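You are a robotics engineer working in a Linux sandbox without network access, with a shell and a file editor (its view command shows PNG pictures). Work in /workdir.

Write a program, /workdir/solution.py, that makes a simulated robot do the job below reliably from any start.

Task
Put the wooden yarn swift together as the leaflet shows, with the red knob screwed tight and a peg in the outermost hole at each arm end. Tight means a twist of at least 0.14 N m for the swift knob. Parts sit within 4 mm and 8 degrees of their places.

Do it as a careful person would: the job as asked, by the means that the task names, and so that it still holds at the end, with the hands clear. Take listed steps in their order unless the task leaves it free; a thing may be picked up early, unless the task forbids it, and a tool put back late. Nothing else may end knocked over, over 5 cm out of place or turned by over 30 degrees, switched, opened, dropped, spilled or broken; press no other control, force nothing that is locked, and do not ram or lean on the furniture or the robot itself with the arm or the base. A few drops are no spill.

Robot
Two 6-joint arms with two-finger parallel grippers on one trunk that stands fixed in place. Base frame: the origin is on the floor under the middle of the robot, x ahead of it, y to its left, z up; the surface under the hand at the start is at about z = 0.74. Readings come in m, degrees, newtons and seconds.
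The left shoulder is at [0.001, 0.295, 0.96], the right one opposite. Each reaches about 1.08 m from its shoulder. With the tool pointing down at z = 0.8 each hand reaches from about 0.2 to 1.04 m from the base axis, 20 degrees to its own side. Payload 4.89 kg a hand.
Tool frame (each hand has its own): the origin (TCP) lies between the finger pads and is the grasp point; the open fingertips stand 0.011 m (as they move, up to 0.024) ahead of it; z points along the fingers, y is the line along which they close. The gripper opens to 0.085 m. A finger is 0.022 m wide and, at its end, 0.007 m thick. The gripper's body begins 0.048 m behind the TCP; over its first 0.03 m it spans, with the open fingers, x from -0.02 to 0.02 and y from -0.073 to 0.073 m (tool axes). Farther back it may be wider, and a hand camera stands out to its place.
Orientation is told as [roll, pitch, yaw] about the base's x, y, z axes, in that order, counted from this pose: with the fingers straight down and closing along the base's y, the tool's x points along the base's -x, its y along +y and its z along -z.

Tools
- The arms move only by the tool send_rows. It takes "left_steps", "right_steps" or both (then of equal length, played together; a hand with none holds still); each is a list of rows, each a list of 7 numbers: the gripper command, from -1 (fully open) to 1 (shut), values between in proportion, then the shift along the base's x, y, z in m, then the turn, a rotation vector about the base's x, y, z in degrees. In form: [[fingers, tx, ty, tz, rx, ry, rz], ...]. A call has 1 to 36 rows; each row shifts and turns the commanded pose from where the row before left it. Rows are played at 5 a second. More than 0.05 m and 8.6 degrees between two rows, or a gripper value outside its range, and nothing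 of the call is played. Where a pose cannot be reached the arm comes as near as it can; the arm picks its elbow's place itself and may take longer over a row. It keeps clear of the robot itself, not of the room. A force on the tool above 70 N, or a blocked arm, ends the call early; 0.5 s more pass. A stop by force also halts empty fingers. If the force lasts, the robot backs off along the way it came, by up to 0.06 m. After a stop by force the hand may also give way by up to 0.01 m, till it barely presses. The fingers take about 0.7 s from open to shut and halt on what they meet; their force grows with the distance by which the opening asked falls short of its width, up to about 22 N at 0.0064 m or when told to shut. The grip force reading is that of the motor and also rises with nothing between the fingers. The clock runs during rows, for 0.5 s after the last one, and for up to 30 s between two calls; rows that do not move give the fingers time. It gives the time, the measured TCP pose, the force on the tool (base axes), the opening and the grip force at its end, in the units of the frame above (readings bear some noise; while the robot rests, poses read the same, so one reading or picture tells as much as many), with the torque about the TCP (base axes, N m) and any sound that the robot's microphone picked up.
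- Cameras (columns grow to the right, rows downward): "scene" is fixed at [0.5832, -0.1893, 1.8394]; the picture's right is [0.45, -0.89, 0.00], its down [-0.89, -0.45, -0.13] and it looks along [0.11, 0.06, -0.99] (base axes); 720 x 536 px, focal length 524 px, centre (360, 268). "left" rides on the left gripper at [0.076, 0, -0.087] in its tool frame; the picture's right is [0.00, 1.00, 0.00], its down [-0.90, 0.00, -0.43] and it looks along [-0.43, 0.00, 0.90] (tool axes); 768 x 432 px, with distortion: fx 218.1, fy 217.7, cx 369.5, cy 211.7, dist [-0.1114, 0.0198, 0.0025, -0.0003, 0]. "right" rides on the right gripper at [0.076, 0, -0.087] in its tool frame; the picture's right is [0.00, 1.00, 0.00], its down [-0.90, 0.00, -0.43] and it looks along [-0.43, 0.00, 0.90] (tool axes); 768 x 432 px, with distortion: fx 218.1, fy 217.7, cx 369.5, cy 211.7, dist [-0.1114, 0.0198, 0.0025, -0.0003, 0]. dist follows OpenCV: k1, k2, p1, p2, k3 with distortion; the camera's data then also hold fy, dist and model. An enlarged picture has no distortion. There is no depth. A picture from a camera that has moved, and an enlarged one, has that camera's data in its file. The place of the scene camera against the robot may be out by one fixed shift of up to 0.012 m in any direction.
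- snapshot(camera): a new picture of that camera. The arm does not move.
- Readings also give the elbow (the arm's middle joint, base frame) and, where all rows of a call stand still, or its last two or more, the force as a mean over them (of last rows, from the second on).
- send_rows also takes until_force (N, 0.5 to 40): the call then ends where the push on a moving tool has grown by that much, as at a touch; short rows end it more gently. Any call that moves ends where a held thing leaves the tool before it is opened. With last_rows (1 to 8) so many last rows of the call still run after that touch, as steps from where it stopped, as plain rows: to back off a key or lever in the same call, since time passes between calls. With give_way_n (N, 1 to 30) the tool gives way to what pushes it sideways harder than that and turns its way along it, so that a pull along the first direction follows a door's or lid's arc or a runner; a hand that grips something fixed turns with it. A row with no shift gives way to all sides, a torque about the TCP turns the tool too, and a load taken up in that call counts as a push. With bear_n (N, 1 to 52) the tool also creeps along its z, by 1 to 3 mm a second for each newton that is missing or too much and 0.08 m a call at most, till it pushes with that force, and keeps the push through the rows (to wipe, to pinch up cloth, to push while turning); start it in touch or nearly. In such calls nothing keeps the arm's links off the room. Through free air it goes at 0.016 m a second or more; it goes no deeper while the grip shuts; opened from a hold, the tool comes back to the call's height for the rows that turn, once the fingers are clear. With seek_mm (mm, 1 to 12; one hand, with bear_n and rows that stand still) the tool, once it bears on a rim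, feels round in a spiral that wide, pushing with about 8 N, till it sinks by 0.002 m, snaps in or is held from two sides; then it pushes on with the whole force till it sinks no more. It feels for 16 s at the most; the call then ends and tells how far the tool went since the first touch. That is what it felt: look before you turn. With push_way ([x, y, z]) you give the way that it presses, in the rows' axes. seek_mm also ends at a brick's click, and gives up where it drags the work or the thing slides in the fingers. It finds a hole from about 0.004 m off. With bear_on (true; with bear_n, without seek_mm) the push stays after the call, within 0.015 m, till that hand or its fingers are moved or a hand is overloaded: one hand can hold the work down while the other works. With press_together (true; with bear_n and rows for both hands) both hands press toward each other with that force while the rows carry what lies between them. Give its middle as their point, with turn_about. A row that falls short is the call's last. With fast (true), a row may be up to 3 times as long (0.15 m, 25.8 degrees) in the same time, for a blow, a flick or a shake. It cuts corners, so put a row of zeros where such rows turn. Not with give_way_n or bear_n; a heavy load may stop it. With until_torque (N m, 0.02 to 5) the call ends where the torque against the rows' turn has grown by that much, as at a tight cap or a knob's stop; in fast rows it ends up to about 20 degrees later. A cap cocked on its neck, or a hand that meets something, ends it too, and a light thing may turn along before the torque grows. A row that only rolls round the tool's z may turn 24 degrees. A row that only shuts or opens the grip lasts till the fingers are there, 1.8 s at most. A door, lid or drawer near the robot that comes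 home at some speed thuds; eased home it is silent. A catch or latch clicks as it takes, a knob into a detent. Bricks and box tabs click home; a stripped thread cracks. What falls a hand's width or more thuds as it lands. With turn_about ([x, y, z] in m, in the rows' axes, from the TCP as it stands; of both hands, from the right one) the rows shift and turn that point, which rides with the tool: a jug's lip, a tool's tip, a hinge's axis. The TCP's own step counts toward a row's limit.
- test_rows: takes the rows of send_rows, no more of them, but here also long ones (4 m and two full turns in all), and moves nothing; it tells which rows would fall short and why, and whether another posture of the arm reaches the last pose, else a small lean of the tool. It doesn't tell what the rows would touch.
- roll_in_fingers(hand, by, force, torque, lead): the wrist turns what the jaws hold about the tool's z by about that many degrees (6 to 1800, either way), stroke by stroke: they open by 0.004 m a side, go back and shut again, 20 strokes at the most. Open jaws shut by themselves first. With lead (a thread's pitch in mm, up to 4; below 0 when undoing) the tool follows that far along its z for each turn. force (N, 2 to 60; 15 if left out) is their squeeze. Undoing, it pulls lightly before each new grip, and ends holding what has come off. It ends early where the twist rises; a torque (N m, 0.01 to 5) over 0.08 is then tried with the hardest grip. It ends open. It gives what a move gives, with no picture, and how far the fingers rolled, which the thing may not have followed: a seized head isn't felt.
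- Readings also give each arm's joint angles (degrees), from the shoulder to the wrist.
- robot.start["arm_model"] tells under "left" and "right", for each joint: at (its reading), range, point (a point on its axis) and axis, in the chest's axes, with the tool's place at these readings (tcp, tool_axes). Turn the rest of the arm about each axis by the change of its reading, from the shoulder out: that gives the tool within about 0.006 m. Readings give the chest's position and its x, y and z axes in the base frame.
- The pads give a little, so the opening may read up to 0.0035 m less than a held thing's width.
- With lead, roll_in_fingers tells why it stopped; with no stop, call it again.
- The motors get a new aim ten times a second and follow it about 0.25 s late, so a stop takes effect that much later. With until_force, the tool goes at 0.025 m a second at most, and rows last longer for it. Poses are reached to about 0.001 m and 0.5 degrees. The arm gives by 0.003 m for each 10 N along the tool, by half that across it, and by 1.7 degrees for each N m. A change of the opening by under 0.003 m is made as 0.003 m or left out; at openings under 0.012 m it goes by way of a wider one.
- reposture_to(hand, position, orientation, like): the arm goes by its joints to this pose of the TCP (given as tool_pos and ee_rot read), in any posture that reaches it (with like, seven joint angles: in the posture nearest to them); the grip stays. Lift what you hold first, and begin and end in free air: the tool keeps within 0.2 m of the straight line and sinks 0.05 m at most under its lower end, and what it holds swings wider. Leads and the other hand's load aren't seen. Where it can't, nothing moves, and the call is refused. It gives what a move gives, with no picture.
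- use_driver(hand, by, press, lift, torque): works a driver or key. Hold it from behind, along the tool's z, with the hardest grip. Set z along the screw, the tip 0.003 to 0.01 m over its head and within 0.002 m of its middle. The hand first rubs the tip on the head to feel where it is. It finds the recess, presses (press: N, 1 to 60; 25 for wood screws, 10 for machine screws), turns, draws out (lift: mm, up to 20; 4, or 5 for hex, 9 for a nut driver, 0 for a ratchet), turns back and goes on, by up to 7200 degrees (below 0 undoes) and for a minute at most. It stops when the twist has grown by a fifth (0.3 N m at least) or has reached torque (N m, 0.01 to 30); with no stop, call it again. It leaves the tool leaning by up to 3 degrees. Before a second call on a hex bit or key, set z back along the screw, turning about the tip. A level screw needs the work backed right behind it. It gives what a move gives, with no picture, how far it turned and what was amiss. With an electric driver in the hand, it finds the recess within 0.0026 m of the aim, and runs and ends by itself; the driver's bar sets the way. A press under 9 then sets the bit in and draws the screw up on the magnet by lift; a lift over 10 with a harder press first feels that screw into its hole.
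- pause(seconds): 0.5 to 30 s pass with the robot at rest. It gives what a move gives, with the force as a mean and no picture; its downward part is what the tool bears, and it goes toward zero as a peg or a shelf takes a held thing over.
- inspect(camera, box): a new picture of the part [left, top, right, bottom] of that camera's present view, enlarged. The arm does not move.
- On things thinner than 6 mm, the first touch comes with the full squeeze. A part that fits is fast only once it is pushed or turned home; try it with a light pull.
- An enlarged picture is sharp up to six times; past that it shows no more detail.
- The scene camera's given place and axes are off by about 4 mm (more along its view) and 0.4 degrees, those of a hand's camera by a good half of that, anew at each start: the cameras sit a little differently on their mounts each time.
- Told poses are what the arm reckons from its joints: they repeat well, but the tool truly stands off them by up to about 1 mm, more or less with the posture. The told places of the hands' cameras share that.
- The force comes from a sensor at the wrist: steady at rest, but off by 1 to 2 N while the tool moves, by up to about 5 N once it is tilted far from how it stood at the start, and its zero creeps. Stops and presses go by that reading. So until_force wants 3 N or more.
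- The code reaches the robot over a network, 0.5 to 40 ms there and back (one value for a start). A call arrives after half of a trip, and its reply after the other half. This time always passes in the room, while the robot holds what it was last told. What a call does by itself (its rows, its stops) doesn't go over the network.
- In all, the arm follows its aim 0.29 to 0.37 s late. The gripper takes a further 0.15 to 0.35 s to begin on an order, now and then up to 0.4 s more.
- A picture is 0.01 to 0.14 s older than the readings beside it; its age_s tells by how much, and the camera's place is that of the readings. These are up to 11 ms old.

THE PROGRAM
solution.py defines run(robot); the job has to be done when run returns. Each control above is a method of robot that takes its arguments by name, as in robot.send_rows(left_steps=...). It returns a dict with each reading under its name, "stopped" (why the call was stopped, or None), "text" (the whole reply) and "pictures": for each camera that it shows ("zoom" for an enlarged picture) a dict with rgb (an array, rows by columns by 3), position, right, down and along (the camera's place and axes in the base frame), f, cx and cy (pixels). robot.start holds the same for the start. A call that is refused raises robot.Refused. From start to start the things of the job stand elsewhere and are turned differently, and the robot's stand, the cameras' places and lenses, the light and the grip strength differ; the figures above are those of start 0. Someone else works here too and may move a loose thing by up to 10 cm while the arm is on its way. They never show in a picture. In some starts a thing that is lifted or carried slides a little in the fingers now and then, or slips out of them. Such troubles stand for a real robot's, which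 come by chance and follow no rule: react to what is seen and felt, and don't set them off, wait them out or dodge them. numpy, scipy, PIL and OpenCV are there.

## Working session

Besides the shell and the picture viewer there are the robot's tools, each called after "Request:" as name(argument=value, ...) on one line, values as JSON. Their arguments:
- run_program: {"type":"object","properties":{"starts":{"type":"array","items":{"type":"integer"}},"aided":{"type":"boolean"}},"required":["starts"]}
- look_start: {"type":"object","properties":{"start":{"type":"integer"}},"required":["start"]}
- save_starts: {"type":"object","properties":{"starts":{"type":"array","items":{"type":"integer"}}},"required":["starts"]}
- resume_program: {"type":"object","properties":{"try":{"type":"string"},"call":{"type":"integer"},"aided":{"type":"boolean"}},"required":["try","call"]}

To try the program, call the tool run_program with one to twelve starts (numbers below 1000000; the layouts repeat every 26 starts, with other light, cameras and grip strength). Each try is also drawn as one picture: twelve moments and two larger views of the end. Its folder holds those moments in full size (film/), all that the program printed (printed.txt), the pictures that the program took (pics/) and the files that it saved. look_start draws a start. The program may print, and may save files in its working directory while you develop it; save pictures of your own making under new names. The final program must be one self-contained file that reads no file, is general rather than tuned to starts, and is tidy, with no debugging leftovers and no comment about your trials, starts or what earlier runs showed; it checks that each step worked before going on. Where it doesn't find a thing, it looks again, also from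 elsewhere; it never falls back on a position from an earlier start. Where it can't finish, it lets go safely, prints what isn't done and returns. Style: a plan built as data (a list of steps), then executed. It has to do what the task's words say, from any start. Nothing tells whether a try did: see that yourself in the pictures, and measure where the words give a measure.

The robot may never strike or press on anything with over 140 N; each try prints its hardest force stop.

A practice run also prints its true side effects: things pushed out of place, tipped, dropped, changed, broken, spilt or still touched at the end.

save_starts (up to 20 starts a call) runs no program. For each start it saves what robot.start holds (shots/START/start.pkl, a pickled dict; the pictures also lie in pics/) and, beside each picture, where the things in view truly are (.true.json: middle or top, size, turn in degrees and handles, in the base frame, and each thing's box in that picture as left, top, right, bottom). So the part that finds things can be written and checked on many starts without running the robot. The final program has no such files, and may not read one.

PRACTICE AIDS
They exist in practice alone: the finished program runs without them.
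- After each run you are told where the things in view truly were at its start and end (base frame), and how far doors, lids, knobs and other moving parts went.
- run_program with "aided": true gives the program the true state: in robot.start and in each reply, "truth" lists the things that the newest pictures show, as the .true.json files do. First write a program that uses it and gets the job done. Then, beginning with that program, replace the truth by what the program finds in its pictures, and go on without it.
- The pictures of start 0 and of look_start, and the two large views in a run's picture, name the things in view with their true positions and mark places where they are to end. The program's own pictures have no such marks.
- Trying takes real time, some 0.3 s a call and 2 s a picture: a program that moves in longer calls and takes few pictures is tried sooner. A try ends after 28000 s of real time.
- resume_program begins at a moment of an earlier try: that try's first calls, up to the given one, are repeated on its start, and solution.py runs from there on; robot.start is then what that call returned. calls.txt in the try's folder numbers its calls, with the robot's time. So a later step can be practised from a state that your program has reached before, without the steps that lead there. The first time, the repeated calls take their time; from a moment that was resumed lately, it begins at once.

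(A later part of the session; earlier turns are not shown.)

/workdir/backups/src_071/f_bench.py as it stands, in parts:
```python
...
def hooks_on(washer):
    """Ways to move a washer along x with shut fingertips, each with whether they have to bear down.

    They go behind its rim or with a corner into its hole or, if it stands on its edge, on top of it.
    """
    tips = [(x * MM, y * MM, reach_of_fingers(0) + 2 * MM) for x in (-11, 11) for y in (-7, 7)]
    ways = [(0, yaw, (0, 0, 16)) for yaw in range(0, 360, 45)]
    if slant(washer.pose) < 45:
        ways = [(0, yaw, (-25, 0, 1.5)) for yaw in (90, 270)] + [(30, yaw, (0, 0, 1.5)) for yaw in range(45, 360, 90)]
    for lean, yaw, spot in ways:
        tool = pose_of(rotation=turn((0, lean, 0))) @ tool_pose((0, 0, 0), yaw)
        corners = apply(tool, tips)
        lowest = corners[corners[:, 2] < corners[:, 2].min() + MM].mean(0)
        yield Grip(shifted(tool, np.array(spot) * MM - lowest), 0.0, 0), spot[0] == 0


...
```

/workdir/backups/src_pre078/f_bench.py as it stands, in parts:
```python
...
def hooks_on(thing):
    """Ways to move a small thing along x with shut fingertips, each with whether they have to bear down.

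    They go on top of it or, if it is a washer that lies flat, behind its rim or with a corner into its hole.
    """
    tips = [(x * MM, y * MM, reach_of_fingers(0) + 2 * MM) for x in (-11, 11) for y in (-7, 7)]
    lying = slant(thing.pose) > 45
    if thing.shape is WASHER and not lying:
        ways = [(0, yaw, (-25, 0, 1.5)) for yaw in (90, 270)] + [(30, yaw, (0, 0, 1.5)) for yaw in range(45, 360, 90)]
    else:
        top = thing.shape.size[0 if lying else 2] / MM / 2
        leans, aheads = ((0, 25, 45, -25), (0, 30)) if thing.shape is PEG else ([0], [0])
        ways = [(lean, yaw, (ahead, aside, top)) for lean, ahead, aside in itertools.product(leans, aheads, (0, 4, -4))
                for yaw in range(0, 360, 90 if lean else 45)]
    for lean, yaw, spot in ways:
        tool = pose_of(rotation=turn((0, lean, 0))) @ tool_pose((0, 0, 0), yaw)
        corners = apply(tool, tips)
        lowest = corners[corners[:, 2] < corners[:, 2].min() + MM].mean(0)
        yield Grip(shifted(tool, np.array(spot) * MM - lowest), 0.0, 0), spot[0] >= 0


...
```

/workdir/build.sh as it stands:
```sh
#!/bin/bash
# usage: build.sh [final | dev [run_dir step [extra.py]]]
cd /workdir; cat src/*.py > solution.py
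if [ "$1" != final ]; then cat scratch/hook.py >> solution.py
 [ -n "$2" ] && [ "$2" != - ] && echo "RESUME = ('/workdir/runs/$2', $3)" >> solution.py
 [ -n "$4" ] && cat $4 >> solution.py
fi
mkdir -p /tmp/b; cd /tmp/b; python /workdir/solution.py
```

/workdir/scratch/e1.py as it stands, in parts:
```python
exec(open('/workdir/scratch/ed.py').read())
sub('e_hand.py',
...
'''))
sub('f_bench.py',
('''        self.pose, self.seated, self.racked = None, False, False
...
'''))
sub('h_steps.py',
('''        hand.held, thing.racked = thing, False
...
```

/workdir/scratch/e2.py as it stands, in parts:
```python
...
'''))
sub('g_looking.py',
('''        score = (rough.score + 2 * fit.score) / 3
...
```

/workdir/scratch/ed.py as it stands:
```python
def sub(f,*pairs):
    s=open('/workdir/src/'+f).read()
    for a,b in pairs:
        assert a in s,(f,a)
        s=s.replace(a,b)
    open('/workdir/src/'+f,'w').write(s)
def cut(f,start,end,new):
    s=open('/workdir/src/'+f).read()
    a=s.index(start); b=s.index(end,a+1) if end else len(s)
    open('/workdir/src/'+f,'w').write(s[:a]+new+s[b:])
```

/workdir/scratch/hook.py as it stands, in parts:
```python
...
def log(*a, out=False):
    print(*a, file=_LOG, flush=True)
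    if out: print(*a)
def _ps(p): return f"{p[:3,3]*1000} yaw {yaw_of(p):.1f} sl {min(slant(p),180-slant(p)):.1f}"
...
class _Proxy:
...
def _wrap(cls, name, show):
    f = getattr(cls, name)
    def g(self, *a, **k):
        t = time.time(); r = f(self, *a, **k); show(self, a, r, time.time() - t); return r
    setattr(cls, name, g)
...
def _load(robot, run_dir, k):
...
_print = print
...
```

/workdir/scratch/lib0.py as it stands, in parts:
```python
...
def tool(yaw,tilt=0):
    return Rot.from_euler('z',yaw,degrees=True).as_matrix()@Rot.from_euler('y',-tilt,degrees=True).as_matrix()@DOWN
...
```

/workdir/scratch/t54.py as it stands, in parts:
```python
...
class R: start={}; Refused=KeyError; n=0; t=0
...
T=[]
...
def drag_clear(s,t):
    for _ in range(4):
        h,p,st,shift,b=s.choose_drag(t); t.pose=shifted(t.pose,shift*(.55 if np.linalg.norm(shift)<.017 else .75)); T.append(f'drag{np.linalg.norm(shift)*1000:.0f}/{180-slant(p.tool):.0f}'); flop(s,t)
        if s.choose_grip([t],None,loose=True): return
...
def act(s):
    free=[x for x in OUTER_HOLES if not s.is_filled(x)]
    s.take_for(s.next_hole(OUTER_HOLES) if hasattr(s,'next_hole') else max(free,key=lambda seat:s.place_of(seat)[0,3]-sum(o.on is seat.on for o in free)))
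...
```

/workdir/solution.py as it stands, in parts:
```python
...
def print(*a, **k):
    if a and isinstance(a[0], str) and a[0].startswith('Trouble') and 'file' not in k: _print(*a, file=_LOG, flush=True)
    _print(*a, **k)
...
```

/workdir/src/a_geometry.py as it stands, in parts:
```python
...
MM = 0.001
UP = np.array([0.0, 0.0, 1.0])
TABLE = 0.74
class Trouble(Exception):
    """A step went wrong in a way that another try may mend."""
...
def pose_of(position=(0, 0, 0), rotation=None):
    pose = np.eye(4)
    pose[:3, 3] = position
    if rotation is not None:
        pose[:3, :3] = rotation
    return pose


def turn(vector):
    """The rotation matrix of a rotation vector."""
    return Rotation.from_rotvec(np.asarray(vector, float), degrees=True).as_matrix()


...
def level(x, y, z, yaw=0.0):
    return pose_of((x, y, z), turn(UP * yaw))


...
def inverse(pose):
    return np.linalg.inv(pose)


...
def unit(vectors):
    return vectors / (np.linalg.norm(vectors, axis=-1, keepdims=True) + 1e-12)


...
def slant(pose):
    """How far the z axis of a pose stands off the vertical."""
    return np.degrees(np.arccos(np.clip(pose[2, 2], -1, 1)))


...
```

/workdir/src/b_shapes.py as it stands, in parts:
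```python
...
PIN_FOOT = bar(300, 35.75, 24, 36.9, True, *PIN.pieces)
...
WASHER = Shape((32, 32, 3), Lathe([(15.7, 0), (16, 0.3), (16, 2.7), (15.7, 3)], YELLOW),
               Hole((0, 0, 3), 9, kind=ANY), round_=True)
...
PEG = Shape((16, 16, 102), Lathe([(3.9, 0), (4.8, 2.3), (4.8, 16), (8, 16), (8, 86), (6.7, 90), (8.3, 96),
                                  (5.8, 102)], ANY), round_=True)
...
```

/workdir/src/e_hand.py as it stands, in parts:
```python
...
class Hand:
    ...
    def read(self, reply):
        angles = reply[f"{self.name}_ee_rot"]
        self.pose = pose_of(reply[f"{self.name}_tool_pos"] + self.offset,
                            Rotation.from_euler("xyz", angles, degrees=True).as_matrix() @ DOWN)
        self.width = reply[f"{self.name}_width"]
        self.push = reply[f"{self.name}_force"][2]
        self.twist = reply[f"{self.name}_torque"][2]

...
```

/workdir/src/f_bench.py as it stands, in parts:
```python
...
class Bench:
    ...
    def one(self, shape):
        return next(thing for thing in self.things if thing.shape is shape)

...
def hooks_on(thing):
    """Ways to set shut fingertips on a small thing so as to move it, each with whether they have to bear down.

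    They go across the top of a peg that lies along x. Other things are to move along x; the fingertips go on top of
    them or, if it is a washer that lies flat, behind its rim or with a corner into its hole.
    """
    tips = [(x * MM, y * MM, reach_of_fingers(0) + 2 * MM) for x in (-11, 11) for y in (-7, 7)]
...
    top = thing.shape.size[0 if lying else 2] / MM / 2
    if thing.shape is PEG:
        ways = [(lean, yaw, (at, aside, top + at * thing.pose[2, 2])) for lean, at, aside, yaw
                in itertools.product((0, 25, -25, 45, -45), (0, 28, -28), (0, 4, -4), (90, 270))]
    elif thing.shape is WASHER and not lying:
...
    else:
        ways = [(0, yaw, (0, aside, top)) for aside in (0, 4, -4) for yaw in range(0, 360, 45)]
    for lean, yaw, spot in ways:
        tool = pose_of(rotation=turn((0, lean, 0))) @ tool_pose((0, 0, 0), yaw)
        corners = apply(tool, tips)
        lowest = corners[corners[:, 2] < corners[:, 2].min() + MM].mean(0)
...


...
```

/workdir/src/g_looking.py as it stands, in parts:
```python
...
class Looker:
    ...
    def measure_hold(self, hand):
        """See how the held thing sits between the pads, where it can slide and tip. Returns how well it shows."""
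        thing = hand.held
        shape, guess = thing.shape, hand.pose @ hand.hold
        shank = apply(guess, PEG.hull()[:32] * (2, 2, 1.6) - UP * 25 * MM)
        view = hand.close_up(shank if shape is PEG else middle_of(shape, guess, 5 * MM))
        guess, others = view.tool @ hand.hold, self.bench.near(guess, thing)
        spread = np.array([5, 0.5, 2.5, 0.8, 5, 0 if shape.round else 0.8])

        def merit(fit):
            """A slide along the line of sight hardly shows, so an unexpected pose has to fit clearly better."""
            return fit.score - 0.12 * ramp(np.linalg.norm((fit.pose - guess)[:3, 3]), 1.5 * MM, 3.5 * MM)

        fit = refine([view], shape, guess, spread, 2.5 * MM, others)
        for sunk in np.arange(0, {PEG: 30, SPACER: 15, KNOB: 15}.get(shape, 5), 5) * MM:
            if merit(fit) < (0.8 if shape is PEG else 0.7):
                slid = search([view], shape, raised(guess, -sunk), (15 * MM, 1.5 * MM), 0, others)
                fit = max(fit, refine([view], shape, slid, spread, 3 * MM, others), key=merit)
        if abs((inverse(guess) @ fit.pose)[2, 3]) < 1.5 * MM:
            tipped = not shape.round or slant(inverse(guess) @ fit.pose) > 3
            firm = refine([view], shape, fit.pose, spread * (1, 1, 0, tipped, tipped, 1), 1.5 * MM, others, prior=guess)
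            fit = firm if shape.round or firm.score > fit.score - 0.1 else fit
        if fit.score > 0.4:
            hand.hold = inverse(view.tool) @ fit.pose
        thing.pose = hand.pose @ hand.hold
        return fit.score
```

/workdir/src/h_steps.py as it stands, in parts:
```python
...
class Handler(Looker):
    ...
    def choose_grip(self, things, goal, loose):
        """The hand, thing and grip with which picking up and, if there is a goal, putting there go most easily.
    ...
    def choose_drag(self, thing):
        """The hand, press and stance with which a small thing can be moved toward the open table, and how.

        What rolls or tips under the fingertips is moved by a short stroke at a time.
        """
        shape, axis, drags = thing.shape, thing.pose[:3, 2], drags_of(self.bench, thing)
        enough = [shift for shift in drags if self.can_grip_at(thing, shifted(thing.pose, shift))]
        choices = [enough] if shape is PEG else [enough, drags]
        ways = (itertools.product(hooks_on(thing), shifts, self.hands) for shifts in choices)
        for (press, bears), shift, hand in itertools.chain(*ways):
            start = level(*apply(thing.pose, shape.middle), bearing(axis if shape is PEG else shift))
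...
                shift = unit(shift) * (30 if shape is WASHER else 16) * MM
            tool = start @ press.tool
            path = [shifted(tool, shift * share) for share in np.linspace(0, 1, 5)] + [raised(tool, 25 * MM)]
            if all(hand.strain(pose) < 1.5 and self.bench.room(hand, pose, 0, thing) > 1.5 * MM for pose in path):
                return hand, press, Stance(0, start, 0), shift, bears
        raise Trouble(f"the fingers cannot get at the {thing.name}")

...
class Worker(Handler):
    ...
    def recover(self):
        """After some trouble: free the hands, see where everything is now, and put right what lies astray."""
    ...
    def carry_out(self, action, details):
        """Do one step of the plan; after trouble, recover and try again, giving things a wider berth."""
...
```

```bash
cd /workdir; python - <<'E'
exec(open('/workdir/scratch/ed.py').read())
sub('f_bench.py',
("    lying = slant(thing.pose) > 45\n","    lying, behind = slant(thing.pose) > 45, (-25, 0, 1.5)\n"),
("ways = [(0, yaw, (-25, 0, 1.5)) for yaw in (90, 270)]","ways = [(0, yaw, behind) for yaw in (90, 270)]"),
("spot[0] != -25","spot is not behind"))
sub('h_steps.py',
("if bears and thing.tumbled and (shape is WASHER or abs(unit(shift) @ axis) < 0.5):","if bears and (shape is WASHER or thing.tumbled and abs(unit(shift) @ axis) < 0.5):"))
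E
./build.sh dev; grep -n "def choose_drag" -A40 src/h_steps.py; sed -n '/def hooks_on/,/^Stance/p' src/f_bench.py; grep -n "LAID" -B22 -A3 runs/079_start107/log.txt | cut -c1-200 | head -60; grep -n "hangs badly" -B16 runs/079_start107/log.txt | cut -c1-220
```

```text
226:    def choose_drag(self, thing):
227-        """The hand, press and stance with which a small thing can be moved toward the open table, and how.
228-
229-        What rolls or tips under the fingertips is moved by a short stroke at a time.
230-        """
231-        shape, axis, drags = thing.shape, thing.pose[:3, 2], drags_of(self.bench, thing)
232-        enough = [shift for shift in drags if self.can_grip_at(thing, shifted(thing.pose, shift))]
233-        choices = [enough] if shape is PEG else [enough, drags]
234-        ways = (itertools.product(hooks_on(thing), shifts, self.hands) for shifts in choices)
235-        for (press, bears), shift, hand in itertools.chain(*ways):
236-            start = level(*apply(thing.pose, shape.middle), bearing(axis if shape is PEG else shift))
237-            if bears and (shape is WASHER or thing.tumbled and abs(unit(shift) @ axis) < 0.5):
238-                shift = unit(shift) * (30 if shape is WASHER else 16) * MM
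239-            tool = start @ press.tool
240-            path = [shifted(tool, shift * share) for share in np.linspace(0, 1, 5)] + [raised(tool, 25 * MM)]
241-            if all(hand.strain(pose) < 1.5 and self.bench.room(hand, pose, 0, thing) > 1.5 * MM for pose in path):
242-                return hand, press, Stance(0, start, 0), shift, bears
243-        raise Trouble(f"the fingers cannot get at the {thing.name}")
244-
245-    def drag_clear(self, thing):
246-        """Move a small thing with the shut fingertips until it lies where it can be gripped."""
247-        for _ in range(4):
248-            hand, press, stance, shift, bears = self.choose_drag(thing)
249-            self.touch_down(hand, thing, press, stance)
250-            path = [hand.aim] * 4 + hand.between(hand.aim, shifted(hand.aim, shift), 2 * MM)
251-            if bears:
252-                hand.press(path, 3)
253-            else:
254-                hand.play([raised(pose, MM) for pose in path], until_force=6)
255-            hand.move(raised(hand.aim, HOVER), pace=10 * MM)
256-            thing.pose, thing.doubted = shifted(thing.pose, shift / 2), True
257-            if self.survey():
258-                raise Trouble(f"the {thing.name} was moved out of sight")
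259-            if self.choose_grip([thing], None, loose=True):
260-                return
261-
262-
263-# ---------------------------------------------------------------- building
264-
265-# The twist in N m at which the knob is tight, and how often a step is tried.
266-TIGHT = 0.14
def hooks_on(thing):
    """Ways to set shut fingertips on a small thing so as to move it, each with whether they have to bear down.

    They go across the top of a peg that lies along x. Other things are to move along x; the fingertips go on top of
    them or, if it is a washer that lies flat, behind its rim or with a corner into its hole.
    """
    tips = [(x * MM, y * MM, reach_of_fingers(0) + 2 * MM) for x in (-11, 11) for y in (-7, 7)]
    lying, behind = slant(thing.pose) > 45, (-25, 0, 1.5)
    top = thing.shape.size[0 if lying else 2] / MM / 2
    if thing.shape is PEG:
        ways = [(lean, yaw, (at, aside, top + at * thing.pose[2, 2])) for lean, at, aside, yaw
                in itertools.product((0, 25, -25, 45, -45), (0, 28, -28), (0, 4, -4), (90, 270))]
    elif thing.shape is WASHER and not lying:
        ways = [(0, yaw, behind) for yaw in (90, 270)] + [(30, yaw, (0, 0, 1.5)) for yaw in range(45, 360, 90)]
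    else:
        ways = [(0, yaw, (0, aside, top)) for aside in (0, 4, -4) for yaw in range(0, 360, 45)]
    for lean, yaw, spot in ways:
        tool = pose_of(rotation=turn((0, lean, 0))) @ tool_pose((0, 0, 0), yaw)
        corners = apply(tool, tips)
        lowest = corners[corners[:, 2] < corners[:, 2].min() + MM].mean(0)
        yield Grip(shifted(tool, np.array(spot) * MM - lowest), 0.0, 0), spot is not behind


Stance = namedtuple("Stance", "cost pose opening")
97-#349 t953.8 send l 1r d[0. 0. 0.]  -> [741.1 197.  763.9] [0.1, 55.2, 45.6] w15.8 F[-0.8, -2.1, 1.6] T[0.25, -0.2, -0.04]   e48.4
98-#350 t955.7 send l 6r d[ 0.  0. 30.]  -> [741.  196.9 793.6] [0.1, 55.2, 45.6] w15.8 F[-0.7, -2.6, -0.1] T[0.16, -0.06, -0.11]   e47.9
99-#351 t964.8 send l 36r d[-142.2 -225.4   72. ]  -> [600.5 -27.7 865.7] [0.3, 54.8, 134.4] w15.8 F[1.6, 1.1, -0.8] T[-0.13, 0.06, -0.2]   e117.0
100-#352 t966.5 send l 5r d[  0.    0.  -57.2]  -> [600.2 -27.8 808.9] [0.2, 54.8, 134.3] w15.8 F[1.3, 0.5, -0.3] T[-0.03, 0.08, -0.13]   e115.6
101-#353 inspect left [302, 106, 430, 243]
102-   fit12 PEG #353 [ 672.4 -103.   794.1] yaw -226.1 sl 87.8 d[-2.2  3.3  0.6] score 0.87 body:0.87
103-   fit13 PEG #353 [ 673.  -103.2  793.6] yaw -225.9 sl 87.3 d[-2.1  2.6  2.5] score 0.89 body:0.89
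104-   fit14 PEG #353 [ 673.  -103.2  793.5] yaw -225.9 sl 87.2 d[-2.1  2.5  2.6] score 0.88 body:0.88
105-   fit15 PEG #353 [ 673.  -103.2  793.5] yaw -225.9 sl 87.2 d[-2.1  2.5  2.5] score 0.88 body:0.88
106-   fit16 PEG #353 [ 673.  -103.2  793.5] yaw -225.9 sl 87.2 d[-2.1  2.5  2.4] score 0.87 body:0.87
107-   fit17 PEG #353 [ 673.9 -104.   792.4] yaw -225.8 sl 86.0 d[-1.2  1.6  3.9] score 0.84 body:0.84
108-   fit18 PEG #353 [ 675.1 -105.1  790.9] yaw -225.8 sl 84.7 d[-0.1  0.6  7.4] score 0.83 body:0.83
109-   HOLD [47.5 -1.  93. ] [ 0.1 32.5 -0. ]
110-#354 t968.2 send l 3r d[  1.3  -2.5 -15.3]  -> [601.3 -29.7 793.1] [-0.1, 57.7, 134.1] w15.8 F[1.1, 0.3, -0.4] T[-0.02, 0.05, -0.09]   e114.6
111-#355 t970.9 send l 10r d[  0.   0. -27.] {'until_force': 4.0} -> [601.7 -30.  766.3] [-0.1, 57.7, 134.1] w15.8 F[0.6, 0.9, -0.5] T[-0.1, 0.0, -0.09]   e113.2
112-#356 t972.6 send l 10r d[  0.   0. -11.] {'until_force': 4.0} -> [601.8 -29.8 763.4] [-0.1, 57.7, 134.1] w15.8 F[1.6, 0.4, 0.6] T[-0.05, 0.07, -0.14] stopped in row 6 (left hand): the force on the
113-#357 t973.9 send l 7r d[ 0.   0.  -7.8] {'until_force': 4.0} -> [601.7 -29.8 763.4] [-0.1, 57.7, 134.1] w15.8 F[2.1, 0.1, 0.3] T[-0.06, 0.07, -0.14] stopped in row 4 (left hand): the force on the 
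114-   LOWER left 4.8 of 45
115-#358 t975.2 send l 1r d[0. 0. 0.]  -> [601.7 -29.8 763.4] [-0.1, 57.7, 134.1] w30.4 F[1.7, 0.4, -0.4] T[-0.03, 0.09, -0.15]   e113.0
116-#359 t977.3 send l 7r d[ 0.  0. 45.]  -> [601.6 -29.9 808.2] [-0.1, 57.7, 134.1] w30.4 F[1.5, 0.5, -1.0] T[-0.1, 0.03, -0.16]   e115.2
117-#360 inspect left [304, 169, 432, 305]
118-   fit19 GROUP #360 [641.3 -69.1 748.3] yaw 134.1 sl 0.0 d[-0.8  0.2  0.3] score 0.89 body:0.89
119:LAID 75 180 1 [ 676.9 -105.7  748.3] yaw -225.9 sl 90.0
120-no way 180 25 90
121-no way 0 25 90
122-#361 t984.2 send l 30r d[-101.7  549.8  242.4]  -> [ 500.8  518.6 1050.4] [-0.1, 0.0, 0.2] w30.4 F[-0.1, 1.1, 0.6] T[-0.16, -0.03, 0.02]   e109.9
140-== 14 put in the first peg (call 374, t 1010.3, real 228)
141-   GRIP 1.0s ('right', 'peg', 'cost', 5.3, np.float64(4.8), 'open', 30, '[598.6 -35.4 763.3] yaw -225.6 sl 55.0')
142-#375 t1026.4 send r 26r d[  50.1  -86.  -105.1]  -> [598.7 -35.9 808.5] [-0.2, 55.0, 133.9] w45.5 F[-1.7, 1.9, -1.4] T[-0.2, -0.26, -0.03]   e95.8
143-#376 inspect right [308, 157, 436, 298]
144-   fit22 GROUP #376 [637.3 -74.2 749. ] yaw 134.2 sl 0.0 d[-0.2 -0.5  0.4] score 0.95 body:0.95
145-#377 t1028.4 send r 6r d[-0.2  1.5 -9. ]  -> [598.2 -34.8 799.2] [-0.2, 55.0, 133.9] w29.7 F[-1.4, 2.4, -1.4] T[-0.26, -0.24, -0.09]   e95.6
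146-#378 t1031.1 send r 10r d[  0.    0.  -34.7] {'until_force': 5} -> [598.4 -34.6 764.5] [-0.2, 55.0, 133.9] w29.7 F[-1.5, 2.3, -1.0] T[-0.22, -0.24, -0.09]   e95.0
147-#379 t1032.6 send r 1r d[0. 0. 0.]  -> [598.4 -34.6 764.5] [-0.2, 55.0, 133.9] w15.5 F[-1.2, 2.1, -1.2] T[-0.22, -0.24, -0.11]   e95.0
148-#380 t1034.5 send r 6r d[ 0.  0. 30.]  -> [598.4 -34.7 794.4] [-0.2, 55.0, 133.9] w15.5 F[-1.3, 1.9, -1.9] T[-0.25, -0.26, -0.1]   e95.5
149-#381 t1044.3 send r 36r d[ 324.6 -106.8  154.1]  -> [ 923.7 -141.6  948.9] [0.4, -35.7, 9.5] w15.5 F[-1.1, 0.5, -0.4] T[-0.01, -0.23, -0.01]   e65.7
150-#382 t1045.2 send r 1r d[0. 0. 0.]  -> [ 923.7 -141.5  948.9] [0.4, -35.7, 9.6] w15.5 F[-1.4, 0.6, -0.3] T[-0.02, -0.25, -0.02]   e65.7
151-#383 inspect right [308, 99, 436, 241]
152-   fit23 PEG #383 [ 941.5 -139.3  841.1] yaw 9.8 sl 0.6 d[ 2.2 -0.8 -0.1] score 0.84 body:0.84
153-   fit24 PEG #383 [ 941.8 -139.4  840.9] yaw 9.8 sl 0.9 d[ 0.4 -0.6 -0.3] score 0.94 body:0.94
154-   fit25 PEG #383 [ 941.2 -138.9  841.2] yaw 9.8 sl 0.3 d[-0.5  0.5  0.3] score 0.55 body:0.55
155-   HOLD [48.1 -0.8 96.4] [-0.  35.7  0. ]
156:Trouble: the peg hangs badly in the fingers
```

```bash
cd /workdir; python - <<'E'
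exec(open('/workdir/scratch/ed.py').read())
sub('g_looking.py',
("""        if abs((inverse(guess) @ fit.pose)[2, 3]) < 1.5 * MM:
            tipped""","""        shown = fit.score
        if abs((inverse(guess) @ fit.pose)[2, 3]) < 1.5 * MM:
            tipped"""),
("""        thing.pose = hand.pose @ hand.hold
        return fit.score
""","""        thing.pose = hand.pose @ hand.hold
        return max(shown, fit.score)
"""))
E
cat > scratch/x_roll.py <<'E'
_S = {}
_tg = tumbled_grips
def tumbled_grips(shape, pose):
    return [g for g in _tg(shape, pose) if g.tool[2, 3] < 0.08 and (g.tool[:3, 3] + g.tool[:3, 2] * 0.0)[2] < 0.078 or shape is not PEG]
def before(w, k):
    if k == 14 and not _S:
        _S[k] = 1
        for h in w.hands: h.aim, h.opening = h.pose, h.width
        peg = next(t for t in w.bench.things if t.shape is PEG and not t.racked and not t.seated)
        peg.pose, peg.doubted = level(0.66, -0.05, TABLE), True
        w.recover(); w.drag_clear(peg)
    if k == 15: return 'stop'
_wrap(Handler, 'choose_drag', lambda s, a, r, t: log('   DRAG', r[0].name, (r[3] * 1000).round(), 'lean', round(180 - slant(r[1].tool)), _ps(a[0].pose), out=True))
_wrap(Worker, 'turn_arms', lambda s, a, r, t: log('   TURN', a[0], r, out=True))
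E
sed -n 359,363p runs/079_start107/calls.txt; ./build.sh dev 078_start107 14 scratch/x_roll.py; cat > scratch/t62.py <<'E'
import sys; sys.argv=sys.argv[:1]
exec(open('/workdir/scratch/t54.py').read())
exec(open('/workdir/scratch/x_roll.py').read().split('def before')[0])
w=_load(R(),'/workdir/runs/078_start107',14)
peg = next(t for t in w.bench.things if t.shape is PEG and not t.racked and not t.seated)
peg.pose=pose_of((.6769,-.1057,.7483),turn(UP*134.1)@turn((0,90,0))); first=[1]
def action(s):
    if first: first.pop(); raise Trouble('')
    act(s)
w.carry_out(action,[]); _print(T)
E
cd /tmp/b; python /workdir/scratch/t62.py
```

```text
359 977.3 s send_rows
360 977.3 s inspect
361 984.2 s send_rows
362 989.6 s send_rows
363 990.8 s send_rowsTraceback (most recent call last):
  File "/workdir/scratch/t62.py", line 10, in <module>
    w.carry_out(action,[]); _print(T)
    ~~~~~~~~~~~^^^^^^^^^^^
  File "/workdir/src/h_steps.py", line 525, in carry_out
    raise Stuck("one step kept going wrong")
Stuck: one step kept going wrong
```

```bash
cd /tmp/b; sed -i 's/^w.carry_out(action,\[\]); _print(T)/TRIES=3\ntry: w.carry_out(action,[])\nexcept Stuck: pass\n_print(T); _print([(round(g.cost,1),(g.tool[:3,3]*1000).round().tolist()) for g in _tg(PEG,peg.pose)]); _print(w.bench.map.top, [(d*1000).round().tolist() for d in drags_of(w.bench,peg)])/' /workdir/scratch/t62.py; python /workdir/scratch/t62.py
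```

```text
['!', 'turn25', '!noget', 'turn0', '!noget']
[(0.3, [-18.0, -0.0, 70.0]), (1.9, [-18.0, -0.0, 63.0]), (1.9, [-18.0, -0.0, 77.0]), (3.2, [-18.0, -0.0, 57.0]), (3.2, [-18.0, -0.0, 83.0]), (4.0, [-17.0, -0.0, 87.0]), (4.8, [-15.0, -0.0, 91.0]), (0.3, [-18.0, -0.0, 70.0]), (1.9, [-18.0, -0.0, 77.0]), (1.9, [-18.0, -0.0, 63.0]), (3.2, [-18.0, -0.0, 83.0]), (3.2, [-18.0, -0.0, 57.0]), (4.0, [-17.0, -0.0, 53.0]), (4.8, [-15.0, -0.0, 49.0]), (1.6, [-18.0, -0.0, 50.0]), (1.6, [-18.0, -0.0, 50.0]), (2.9, [-18.0, -0.0, 30.0]), (2.9, [-18.0, -0.0, 30.0]), (0.7, [-18.0, -0.0, 85.0]), (2.4, [-18.0, -0.0, 78.0]), (2.4, [-18.0, -0.0, 92.0]), (3.6, [-18.0, -0.0, 72.0]), (3.6, [-18.0, -0.0, 98.0]), (4.5, [-17.0, -0.0, 102.0]), (5.3, [-15.0, -0.0, 106.0]), (0.7, [-18.0, -0.0, 85.0]), (2.4, [-18.0, -0.0, 92.0]), (2.4, [-18.0, -0.0, 78.0]), (3.6, [-18.0, -0.0, 98.0]), (3.6, [-18.0, -0.0, 72.0]), (4.5, [-17.0, -0.0, 68.0]), (5.3, [-15.0, -0.0, 64.0])]
(np.float64(0.61), np.float64(-0.8725), np.float64(0.3324999999999999)) [[7.0, -7.0, 0.0], [14.0, -14.0, 0.0], [21.0, -22.0, 0.0], [28.0, -29.0, 0.0], [35.0, -36.0, 0.0]]
```

```bash
cd /tmp/b; cat > /workdir/scratch/t62.py <<'E'
import sys; sys.argv=sys.argv[:1]
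exec(open('/workdir/scratch/t54.py').read())
_tg=tumbled_grips
def short(shape,pose): return [g for g in _tg(shape,pose) if g.tool[2,3]<0.078]
TRIES=3
for out,(yaw,side) in itertools.product((72,),itertools.product((90,0,180,270),(1,-1))):
    w=_load(R(),'/workdir/runs/078_start107',14); foot=w.bench.one(PIN_FOOT).pose
    peg = next(t for t in w.bench.things if t.shape is PEG and not t.racked and not t.seated)
    spot = foot @ level(0, 0, 0, yaw) @ pose_of((out * MM, side * 29.5 * MM, 8 * MM), turn((0, 90, 0)))
    tumbled_grips=_tg; way=w.choose_grip([peg],spot,True); tumbled_grips=short
    if not way: _print(out,yaw,side,'cannot lay'); continue
    peg.pose=spot; first=[1]; T.clear()
    def action(s):
        if first: first.pop(); raise Trouble('')
        act(s)
    try: w.carry_out(action,[])
    except Stuck: T.append('FAIL')
    _print(out,yaw,side,T,flush=True)
E
timeout 560 python /workdir/scratch/t62.py
```

```text
72 90 1 cannot lay
72 90 -1 cannot lay
72 0 1 cannot lay
72 0 -1 cannot lay
72 180 1 ['!', 'turn25', '!noget', 'turn0', '!noget', 'FAIL']
72 180 -1 ['!', 'turn-25', 'drag16/0', '!there is no way to move the peg', '!there is no way to move the peg', 'FAIL']
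72 270 1 cannot lay
72 270 -1 ['!', 'turn-25', '!noget', 'turn0', '!noget', 'FAIL']
```

```bash
cd /workdir && ./build.sh final && awk 'length>120' solution.py | head; wc -l solution.py; python -c "import ast,sys; ast.parse(open('solution.py').read()); print('ok')"; ls backups
```

```text
2533 solution.py
ok
final_062.py
final_073.py
final_076.py
src_040
src_042
src_055
src_057
src_059
src_060
src_061
src_064
src_071
src_076
src_pre078
```

```bash
cd /workdir && cat > scratch/lint.py <<'E'
import ast,re,collections
src=open('solution.py').read()
t=ast.parse(src)
names=collections.Counter()
for n in ast.walk(t):
    if isinstance(n,ast.Name) and isinstance(n.ctx,ast.Load): names[n.id]+=1
    elif isinstance(n,ast.Attribute) and isinstance(n.ctx,ast.Load): names[n.attr]+=1
for n in ast.walk(t):
    if isinstance(n,(ast.FunctionDef,ast.ClassDef)) and names[n.name]==0 and not n.name.startswith('__'): print('unused def',n.name,n.lineno)
for n in t.body:
    if isinstance(n,ast.Assign):
        for x in ast.walk(n):
            if isinstance(x,ast.Name) and isinstance(x.ctx,ast.Store) and names[x.id]==0: print('unused const',x.id,x.lineno)
    if isinstance(n,(ast.Import,ast.ImportFrom)):
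        for a in n.names:
            nm=(a.asname or a.name).split('.')[0]
            if names[nm]==0: print('unused import',nm)
import builtins
glob={x.id for n in t.body if isinstance(n,(ast.Assign,ast.For)) for x in ast.walk(n) if isinstance(x,ast.Name) and isinstance(x.ctx,ast.Store)}
glob|={n.name for n in t.body if isinstance(n,(ast.FunctionDef,ast.ClassDef))}
for n in t.body:
    if isinstance(n,(ast.Import,ast.ImportFrom)): glob|={(a.asname or a.name).split('.')[0] for a in n.names}
def top(t):
    for n in t.body:
        if isinstance(n,ast.FunctionDef): yield n
        if isinstance(n,ast.ClassDef):
            for m in n.body:
                if isinstance(m,ast.FunctionDef): yield m
for f in top(t):
    st={x.id:x.lineno for x in ast.walk(f) if isinstance(x,ast.Name) and isinstance(x.ctx,ast.Store)}
    args={a.arg for x in ast.walk(f) if isinstance(x,(ast.FunctionDef,ast.Lambda)) for a in x.args.args+x.args.kwonlyargs+([x.args.vararg] if x.args.vararg else [])+([x.args.kwarg] if x.args.kwarg else [])}
    inner={x.name for x in ast.walk(f) if isinstance(x,ast.FunctionDef)}|{x.name for x in ast.walk(f) if isinstance(x,ast.ExceptHandler) and x.name}
    ld={x.id:x.lineno for x in ast.walk(f) if isinstance(x,ast.Name) and isinstance(x.ctx,ast.Load)}
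    for k,l in st.items():
        if k not in ld and not k.startswith('_'): print('unused local',f.name,k,l)
    for k in args:
        if k not in ld and k not in('self','_'): print('unused arg',f.name,k)
    for k,l in ld.items():
        if k not in st and k not in args and k not in inner and k not in glob and not hasattr(builtins,k): print('UNDEFINED',f.name,k,l)
stored={n.attr for n in ast.walk(t) if isinstance(n,ast.Attribute) and isinstance(n.ctx,ast.Store)}
for a in stored:
    if names[a]==0: print('attr never read',a)
defs={n.name for n in ast.walk(t) if isinstance(n,ast.FunctionDef)}
for n in ast.walk(t):
    if isinstance(n,ast.Attribute) and isinstance(n.value,ast.Name) and n.value.id=='self' and n.attr not in defs and n.attr not in stored: print('self attr?',n.attr,n.lineno)
E
python scratch/lint.py; grep -n -i -E "debug|todo|pickle|open\(|truth|start [0-9]|hook" solution.py | head
```

```text
unused arg outline eye
unused arg hides eye
unused arg outline eye
self attr? CORNER 837
self attr? CELL 837
self attr? CELLS 880
self attr? CELLS 880
self attr? CELLS 868
self attr? CELLS 837
self attr? CELLS 851
self attr? CELLS 843
self attr? CELL 892
self attr? CELL 872
1271:def hooks_on(thing):
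2055:        ways = (itertools.product(hooks_on(thing), shifts, self.hands) for shifts in choices)
```

```bash
cd /workdir && diff -r backups/src_076 src | head -500
```

```text
diff -r backups/src_076/cc_fallen.py src/cc_fallen.py
39,40c39,42
<             inner, outer = either_side(view, apply(guess, points), normals, width / pixel)
<             scores += measure(inner, outer, edges) @ group_weights(edges)
---
>             points = apply(guess, points)
>             inner, outer = either_side(view, points, normals, width / pixel)
>             above = ramp(points[..., 2].min(1) - TABLE, -15 * MM, -5 * MM)
>             scores += measure(inner, outer, edges) @ group_weights(edges) * above
106c108
<     for pictures, *how in [(tints, tint_steps, 7 * MM)] + [(views, colour_steps, 3 * MM)] * (shape is WASHER):
---
>     for pictures, *how in [(tints, tint_steps, 7 * MM)] + [(views, colour_steps, 3 * MM)] * (shape in (WASHER, PEG)):
diff -r backups/src_076/f_bench.py src/f_bench.py
181,182c181,182
< def hooks_on(washer):
<     """Ways to move a washer along x with shut fingertips, each with whether they have to bear down.
---
> def hooks_on(thing):
>     """Ways to set shut fingertips on a small thing so as to move it, each with whether they have to bear down.
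184c184,185
<     They go behind its rim or with a corner into its hole or, if it stands on its edge, on top of it.
---
>     They go across the top of a peg that lies along x. Other things are to move along x; the fingertips go on top of
>     them or, if it is a washer that lies flat, behind its rim or with a corner into its hole.
187,189c188,196
<     ways = [(0, yaw, (0, 0, 16)) for yaw in range(0, 360, 45)]
<     if slant(washer.pose) < 45:
<         ways = [(0, yaw, (-25, 0, 1.5)) for yaw in (90, 270)] + [(30, yaw, (0, 0, 1.5)) for yaw in range(45, 360, 90)]
---
>     lying, behind = slant(thing.pose) > 45, (-25, 0, 1.5)
>     top = thing.shape.size[0 if lying else 2] / MM / 2
>     if thing.shape is PEG:
>         ways = [(lean, yaw, (at, aside, top + at * thing.pose[2, 2])) for lean, at, aside, yaw
>                 in itertools.product((0, 25, -25, 45, -45), (0, 28, -28), (0, 4, -4), (90, 270))]
>     elif thing.shape is WASHER and not lying:
>         ways = [(0, yaw, behind) for yaw in (90, 270)] + [(30, yaw, (0, 0, 1.5)) for yaw in range(45, 360, 90)]
>     else:
>         ways = [(0, yaw, (0, aside, top)) for aside in (0, 4, -4) for yaw in range(0, 360, 45)]
194c201
<         yield Grip(shifted(tool, np.array(spot) * MM - lowest), 0.0, 0), spot[0] == 0
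---
>         yield Grip(shifted(tool, np.array(spot) * MM - lowest), 0.0, 0), spot is not behind
332,333c339,340
< def drags_of(bench, washer):
<     """Straight shifts that take a washer out to the open table without running it into anything, the best first.
---
> def drags_of(bench, thing):
>     """Straight shifts that take a small thing out to the open table without running it into anything, the best first.
335c342
<     One that stands on its edge is to be tipped over rather than rolled.
---
>     A peg goes along its axis or rolls square to it, and may graze things. The rest are rather not to be rolled.
337,344c344,354
<     def gap_at(point):
<         return min(bench.map.inside(point), *(footprint_gap(*other, point) for other in bench.besides(washer)))
< 
<     middle, found = apply(washer.pose, WASHER.middle), []
<     lift = UP * (2 if gap_at(middle) > 0 else 6) * MM
<     for way in map(along, range(0, 360, 15)):
<         for length in np.arange(0.01, 0.11, 0.01):
<             if bench.room_for(washer, shifted(washer.pose, way * length + lift)) <= 0:
---
>     def gap_at(points):
>         gaps = [bench.map.inside(points), *(footprint_gap(*other, points) for other in bench.besides(thing))]
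>         return np.min(gaps)
> 
>     shape, axis, found = thing.shape, thing.pose[:3, 2], []
>     middle, is_peg = apply(thing.pose, shape.middle), shape is PEG
>     body = apply(thing.pose, shape.hull() * ((0.4, 0.4, 1) if is_peg else 1))
>     body += UP * (2 if gap_at(middle) > 0 else 6) * MM
>     for way in map(along, bearing(axis) + np.arange(0, 360, 90 if is_peg else 15)):
>         for length in np.arange(0.01, 0.125, 0.01):
>             if bench.gap(np.pad(body + way * length, ((0, 0), (0, 1))), thing) <= 0:
346,349c356,362
<             gap = gap_at(middle + way * length)
<             if gap > 20 * MM and length > 25 * MM:
<                 cost = 10 * length + ramp(gap, 40 * MM, 20 * MM) - abs(way @ washer.pose[:3, 2]) ** 2
<                 found.append((cost, way * length))
---
>             end, lengthwise = middle + way * length, (way @ axis) ** 2
>             gap = gap_at(end) - shape.size[0] / 2
>             cost = 10 * length + 1.5 * ramp(gap, 24 * MM, 4 * MM)
>             if is_peg and bench.map.inside(end) > 35 * MM:
>                 found.append((cost + 20 * length * (1 - lengthwise), way * length))
>             elif not is_peg and length > 25 * MM and gap > 4 * MM:
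>                 found.append((cost - lengthwise, way * length))
diff -r backups/src_076/g_looking.py src/g_looking.py
22,24d21
< # How far a part may seem to stand out of its seat.
< PROUD = 4.5 * MM
< 
143c140,142
<             self.travel(hand, hand.drawn_in(self.view_from(hand, point, 0, 0, *sight, distance=0.3)))
---
>             tools = [self.view_from(hand, point, 0, lean, *sight, distance=0.3) for lean in (0, 12, 24)]
>             tool = next((tool for tool in tools if np.isfinite(hand.strain(tool))), tools[-1])
>             self.travel(hand, hand.drawn_in(tool))
158c157,158
<         if best.score > 0.55:
---
>         found = best.score > (0.67 if shape is PEG else 0.55)
>         if found:
161c161
<         return best.score > 0.55
---
>         return found
206,207c206,207
<             best = max(best, fit, key=lambda fit: fit.score)
<             if best.score > 0.85:
---
>             best = max(best, fit._replace(score=fit.score - 0.02 * abs(tilt)), key=lambda fit: fit.score)
>             if best.score > 0.83:
230c230
<     def pose_in_seat(self, hand, thing, seat, proud=PROUD):
---
>     def pose_in_seat(self, hand, thing, seat, proud):
245,249c245,247
<     def holds_peg(self, seat):
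<         """Look at a hole in an arm, from two sides if need be. Returns whether a peg sits in it."""
<         place = self.place_of(seat)
<         peg = next((thing for thing in self.bench.swift() if thing.seat == seat), Thing("peg", PEG, place))
<         point = apply(place, PEG.middle)
---
>     def pose_in_hole(self, peg, seat, proud):
>         """Look at a hole in an arm, from two sides if need be. Returns the pose of a peg if one sits in it."""
>         point = apply(self.place_of(seat), PEG.middle)
253,255c251,259
<             if self.pose_in_seat(hand, peg, seat) is not None:
<                 return True
<         return False
---
>             pose = self.pose_in_seat(hand, peg, seat, proud)
>             if pose is not None:
>                 return pose
>         return None
> 
>     def holds_peg(self, seat):
>         stand_in = Thing("peg", PEG, self.place_of(seat))
>         peg = next((thing for thing in self.bench.swift() if thing.seat == seat), stand_in)
>         return self.pose_in_hole(peg, seat, 4 * MM) is not None
329c333,337
<         fit = locate([view], shape, pose, reach, 0 if shape.round else 3, 1.0, self.bench.near(pose, thing))
---
>         others = self.bench.near(pose, thing)
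>         fit = locate([view], shape, pose, reach, 0 if shape.round else 3, 1.0, others)
>         if fit.score < 0.7 and shape is PEG:
>             leaning = refine([view], shape, fit.pose, (2, 2, 2, 3, 3, 0), 3 * MM, others)
>             fit = leaning if leaning.score > fit.score + 0.15 else fit
351a360
>         shown = fit.score
359c368
<         return fit.score
---
>         return max(shown, fit.score)
diff -r backups/src_076/h_steps.py src/h_steps.py
34a35,41
>     def can_grip_at(self, thing, pose, goal=None):
>         """Whether a thing could be moved, to a goal if there is one, if it lay in some other pose."""
>         now, thing.pose = thing.pose, pose
>         way = self.choose_grip([thing], goal, loose=True)
>         thing.pose = now
>         return bool(way)
> 
37c44
<         twin = inverse(thing.pose) @ stance.pose
---
>         twin, tool = inverse(thing.pose) @ stance.pose, stance.pose @ grip.tool
39c46,48
<         self.travel(hand, raised(stance.pose @ grip.tool, lift))
---
>         while lift < 0.1 and self.bench.room(hand, raised(tool, lift), hand.opening, thing) < 6 * MM:
>             lift += 8 * MM
>         self.travel(hand, raised(tool, lift))
165c174,175
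<         if thing.shape is WASHER and not self.choose_grip([thing], None, loose=True):
---
>         way = self.choose_grip([thing], None, loose=True)
>         if thing.shape.round and not way:
170c180
<         spots, lying = self.spots_for(thing, self.hands)
---
>         spots, lying = self.spots_for(thing, way[:1] if thing.shape is PEG else self.hands)
172,173c182
<         handy = (spot for spot in lying * bool(thing.tumbled)
<                  if self.choose_grip([Thing(thing.name, thing.shape, spot)], goal, loose=True))
---
>         handy = (spot for spot in lying * bool(thing.tumbled) if self.can_grip_at(thing, spot, goal))
217,225c226,241
<     def choose_drag(self, washer):
<         """The hand, press and stance with which a washer can be moved toward the open table, and how."""
<         drags = drags_of(self.bench, washer)
<         for (press, bears), shift, hand in itertools.product(hooks_on(washer), drags, self.hands):
<             start = level(*apply(washer.pose, WASHER.middle), bearing(shift))
<             shift = unit(shift) * 30 * MM if bears else shift
<             path = [(shifted(start, shift * share), 0) for share in np.linspace(0, 1, 5)]
<             if all(hand.strain(pose @ press.tool) < 1.5 and self.bench.room(hand, pose @ press.tool, gap, washer) > MM
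<                    for pose, gap in path + [(raised(start, 25 * MM), 62 * MM)]):
---
>     def choose_drag(self, thing):
>         """The hand, press and stance with which a small thing can be moved toward the open table, and how.
> 
>         What rolls or tips under the fingertips is moved by a short stroke at a time.
>         """
>         shape, axis, drags = thing.shape, thing.pose[:3, 2], drags_of(self.bench, thing)
>         enough = [shift for shift in drags if self.can_grip_at(thing, shifted(thing.pose, shift))]
>         choices = [enough] if shape is PEG else [enough, drags]
>         ways = (itertools.product(hooks_on(thing), shifts, self.hands) for shifts in choices)
>         for (press, bears), shift, hand in itertools.chain(*ways):
>             start = level(*apply(thing.pose, shape.middle), bearing(axis if shape is PEG else shift))
>             if bears and (shape is WASHER or thing.tumbled and abs(unit(shift) @ axis) < 0.5):
>                 shift = unit(shift) * (30 if shape is WASHER else 16) * MM
>             tool = start @ press.tool
>             path = [shifted(tool, shift * share) for share in np.linspace(0, 1, 5)] + [raised(tool, 25 * MM)]
>             if all(hand.strain(pose) < 1.5 and self.bench.room(hand, pose, 0, thing) > 1.5 * MM for pose in path):
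227c243
<         raise Trouble("the fingers cannot get at the washer")
---
>         raise Trouble(f"the fingers cannot get at the {thing.name}")
229,230c245,246
<     def drag_clear(self, washer):
<         """Move a washer with the shut fingertips until it lies where it can be gripped."""
---
>     def drag_clear(self, thing):
>         """Move a small thing with the shut fingertips until it lies where it can be gripped."""
232,234c248,250
<             hand, press, stance, shift, bears = self.choose_drag(washer)
<             self.touch_down(hand, washer, press, stance)
<             path = [hand.aim] * 4 + hand.between(hand.aim, shifted(hand.aim, shift), 3 * MM)
---
>             hand, press, stance, shift, bears = self.choose_drag(thing)
>             self.touch_down(hand, thing, press, stance)
>             path = [hand.aim] * 4 + hand.between(hand.aim, shifted(hand.aim, shift), 2 * MM)
240c256
<             washer.pose, washer.doubted = shifted(washer.pose, shift / 2), True
---
>             thing.pose, thing.doubted = shifted(thing.pose, shift / 2), True
242,243c258,259
<                 raise Trouble("the washer was moved out of sight")
<             if self.choose_grip([washer], None, loose=True):
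---
>                 raise Trouble(f"the {thing.name} was moved out of sight")
>             if self.choose_grip([thing], None, loose=True):
251c267,270
< TRIES = 7
---
> TRIES = 10
> 
> # How near, seen from above, an arm of the swift has to be to a part on the table to keep the fingers from it.
> SHADE = 45 * MM
275,276c294,299
<         way = self.choose_grip(things, goal, loose=False)
<         if not way:
---
>         for _ in range(3):
>             way = self.choose_grip(things, goal, loose=False)
>             if way:
>                 way[1].seat = seat
>                 self.take(*way)
>                 return way[0]
279,284c302
<             way = self.choose_grip(things, goal, loose=False)
<         if not way:
<             raise Trouble(f"the {things[0].name} cannot be gripped where it lies")
<         way[1].seat = seat
<         self.take(*way)
<         return way[0]
---
>         raise Trouble(f"the {things[0].name} cannot be gripped where it lies")
338c356
<     def confirm(self, hand, thing, proud=PROUD):
---
>     def confirm(self, hand, thing, proud=4.5 * MM):
341a360,361
>         if pose is None and thing.shape is PEG:
>             pose = self.pose_in_hole(thing, thing.seat, proud)
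351c371,375
<         def is_free(pose):
---
>         def twisted(yaw):
>             return hand.aim @ hand.hold @ level(0, 0, 0, yaw) @ inverse(hand.hold)
> 
>         def is_free(yaw):
>             pose = twisted(yaw)
356c380
<         leant = pose_of(peg[:3, 3], turn(np.cross(UP, outward) * 3) @ peg[:3, :3]) @ inverse(hand.hold)
---
>         leant = pose_of(peg[:3, 3], turn(np.cross(UP, outward) * 3) @ turn(UP * yaw_of(peg))) @ inverse(hand.hold)
360,362c384,386
<             strokes = [hand.aim @ hand.hold @ level(0, 0, 0, yaw) @ inverse(hand.hold)
<                        for yaw in (5, 10, 15, 10, 5, 0, -5, -10, -15, -10, -5, 0) * 3]
<             hand.press([pose if is_free(pose) else hand.aim for pose in strokes], 6)
---
>             limits = [[0, *itertools.takewhile(is_free, way * np.array([5, 10, 15]))][-1] for way in (-1, 1)]
>             yaws = np.clip((5, 10, 15, 10, 5, 0, -5, -10, -15, -10, -5, 0) * 3, *limits)
>             hand.press([twisted(yaw) for yaw in yaws], 6)
364,366c388
<             if depth > 22 * MM:
<                 raise Trouble("the arm does not bear the peg")
<             if before - hand.pose[2, 3] < 0.5 * MM:
---
>             if before - hand.pose[2, 3] < 0.5 * MM or depth > 18 * MM:
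430c452
<         return self.gap_to_arms(self.arms_askew(), [thing]) < 15 * MM and not self.choose_grip([thing], None, True)
---
>         return self.gap_to_arms(self.arms_askew(), [thing]) < SHADE and not self.choose_grip([thing], None, True)
439c461,464
<         """Draw the hands out of the work and put what they hold back where it came from, or else aside."""
---
>         """Draw the hands out of the work and put what they hold back where it came from, or else aside.
> 
>         A peg that has entered its hole is left there, as pulling on it would drag the swift along.
>         """
442a468,472
>                 thing.pose = hand.pose @ hand.hold
>             if thing and thing.shape is PEG and self.stands_in(thing):
>                 self.let_go(hand, hand.width + 14 * MM)
>                 thing.doubted = True
>             elif thing:
482c512
<         if abs(self.arms_askew()) > 8 and self.gap_to_arms(0, self.strays()) > 15 * MM:
---
>         if abs(self.arms_askew()) > 8 and self.gap_to_arms(0, self.strays()) > SHADE:
617,619c647
<             if not hand.sink(tool[2, 3] - 13 * MM, 1.2 * MM, 3):
<                 raise Trouble("the peg missed the arm")
<             if self.twist_in(hand, seat):
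---
>             if hand.sink(tool[2, 3] - 13 * MM, 1.2 * MM, 3) and self.twist_in(hand, seat):
```

```bash
cd /workdir && cp solution.py backups/final_080.py && cp -r src backups/src_080
```

```text
(no output)
```

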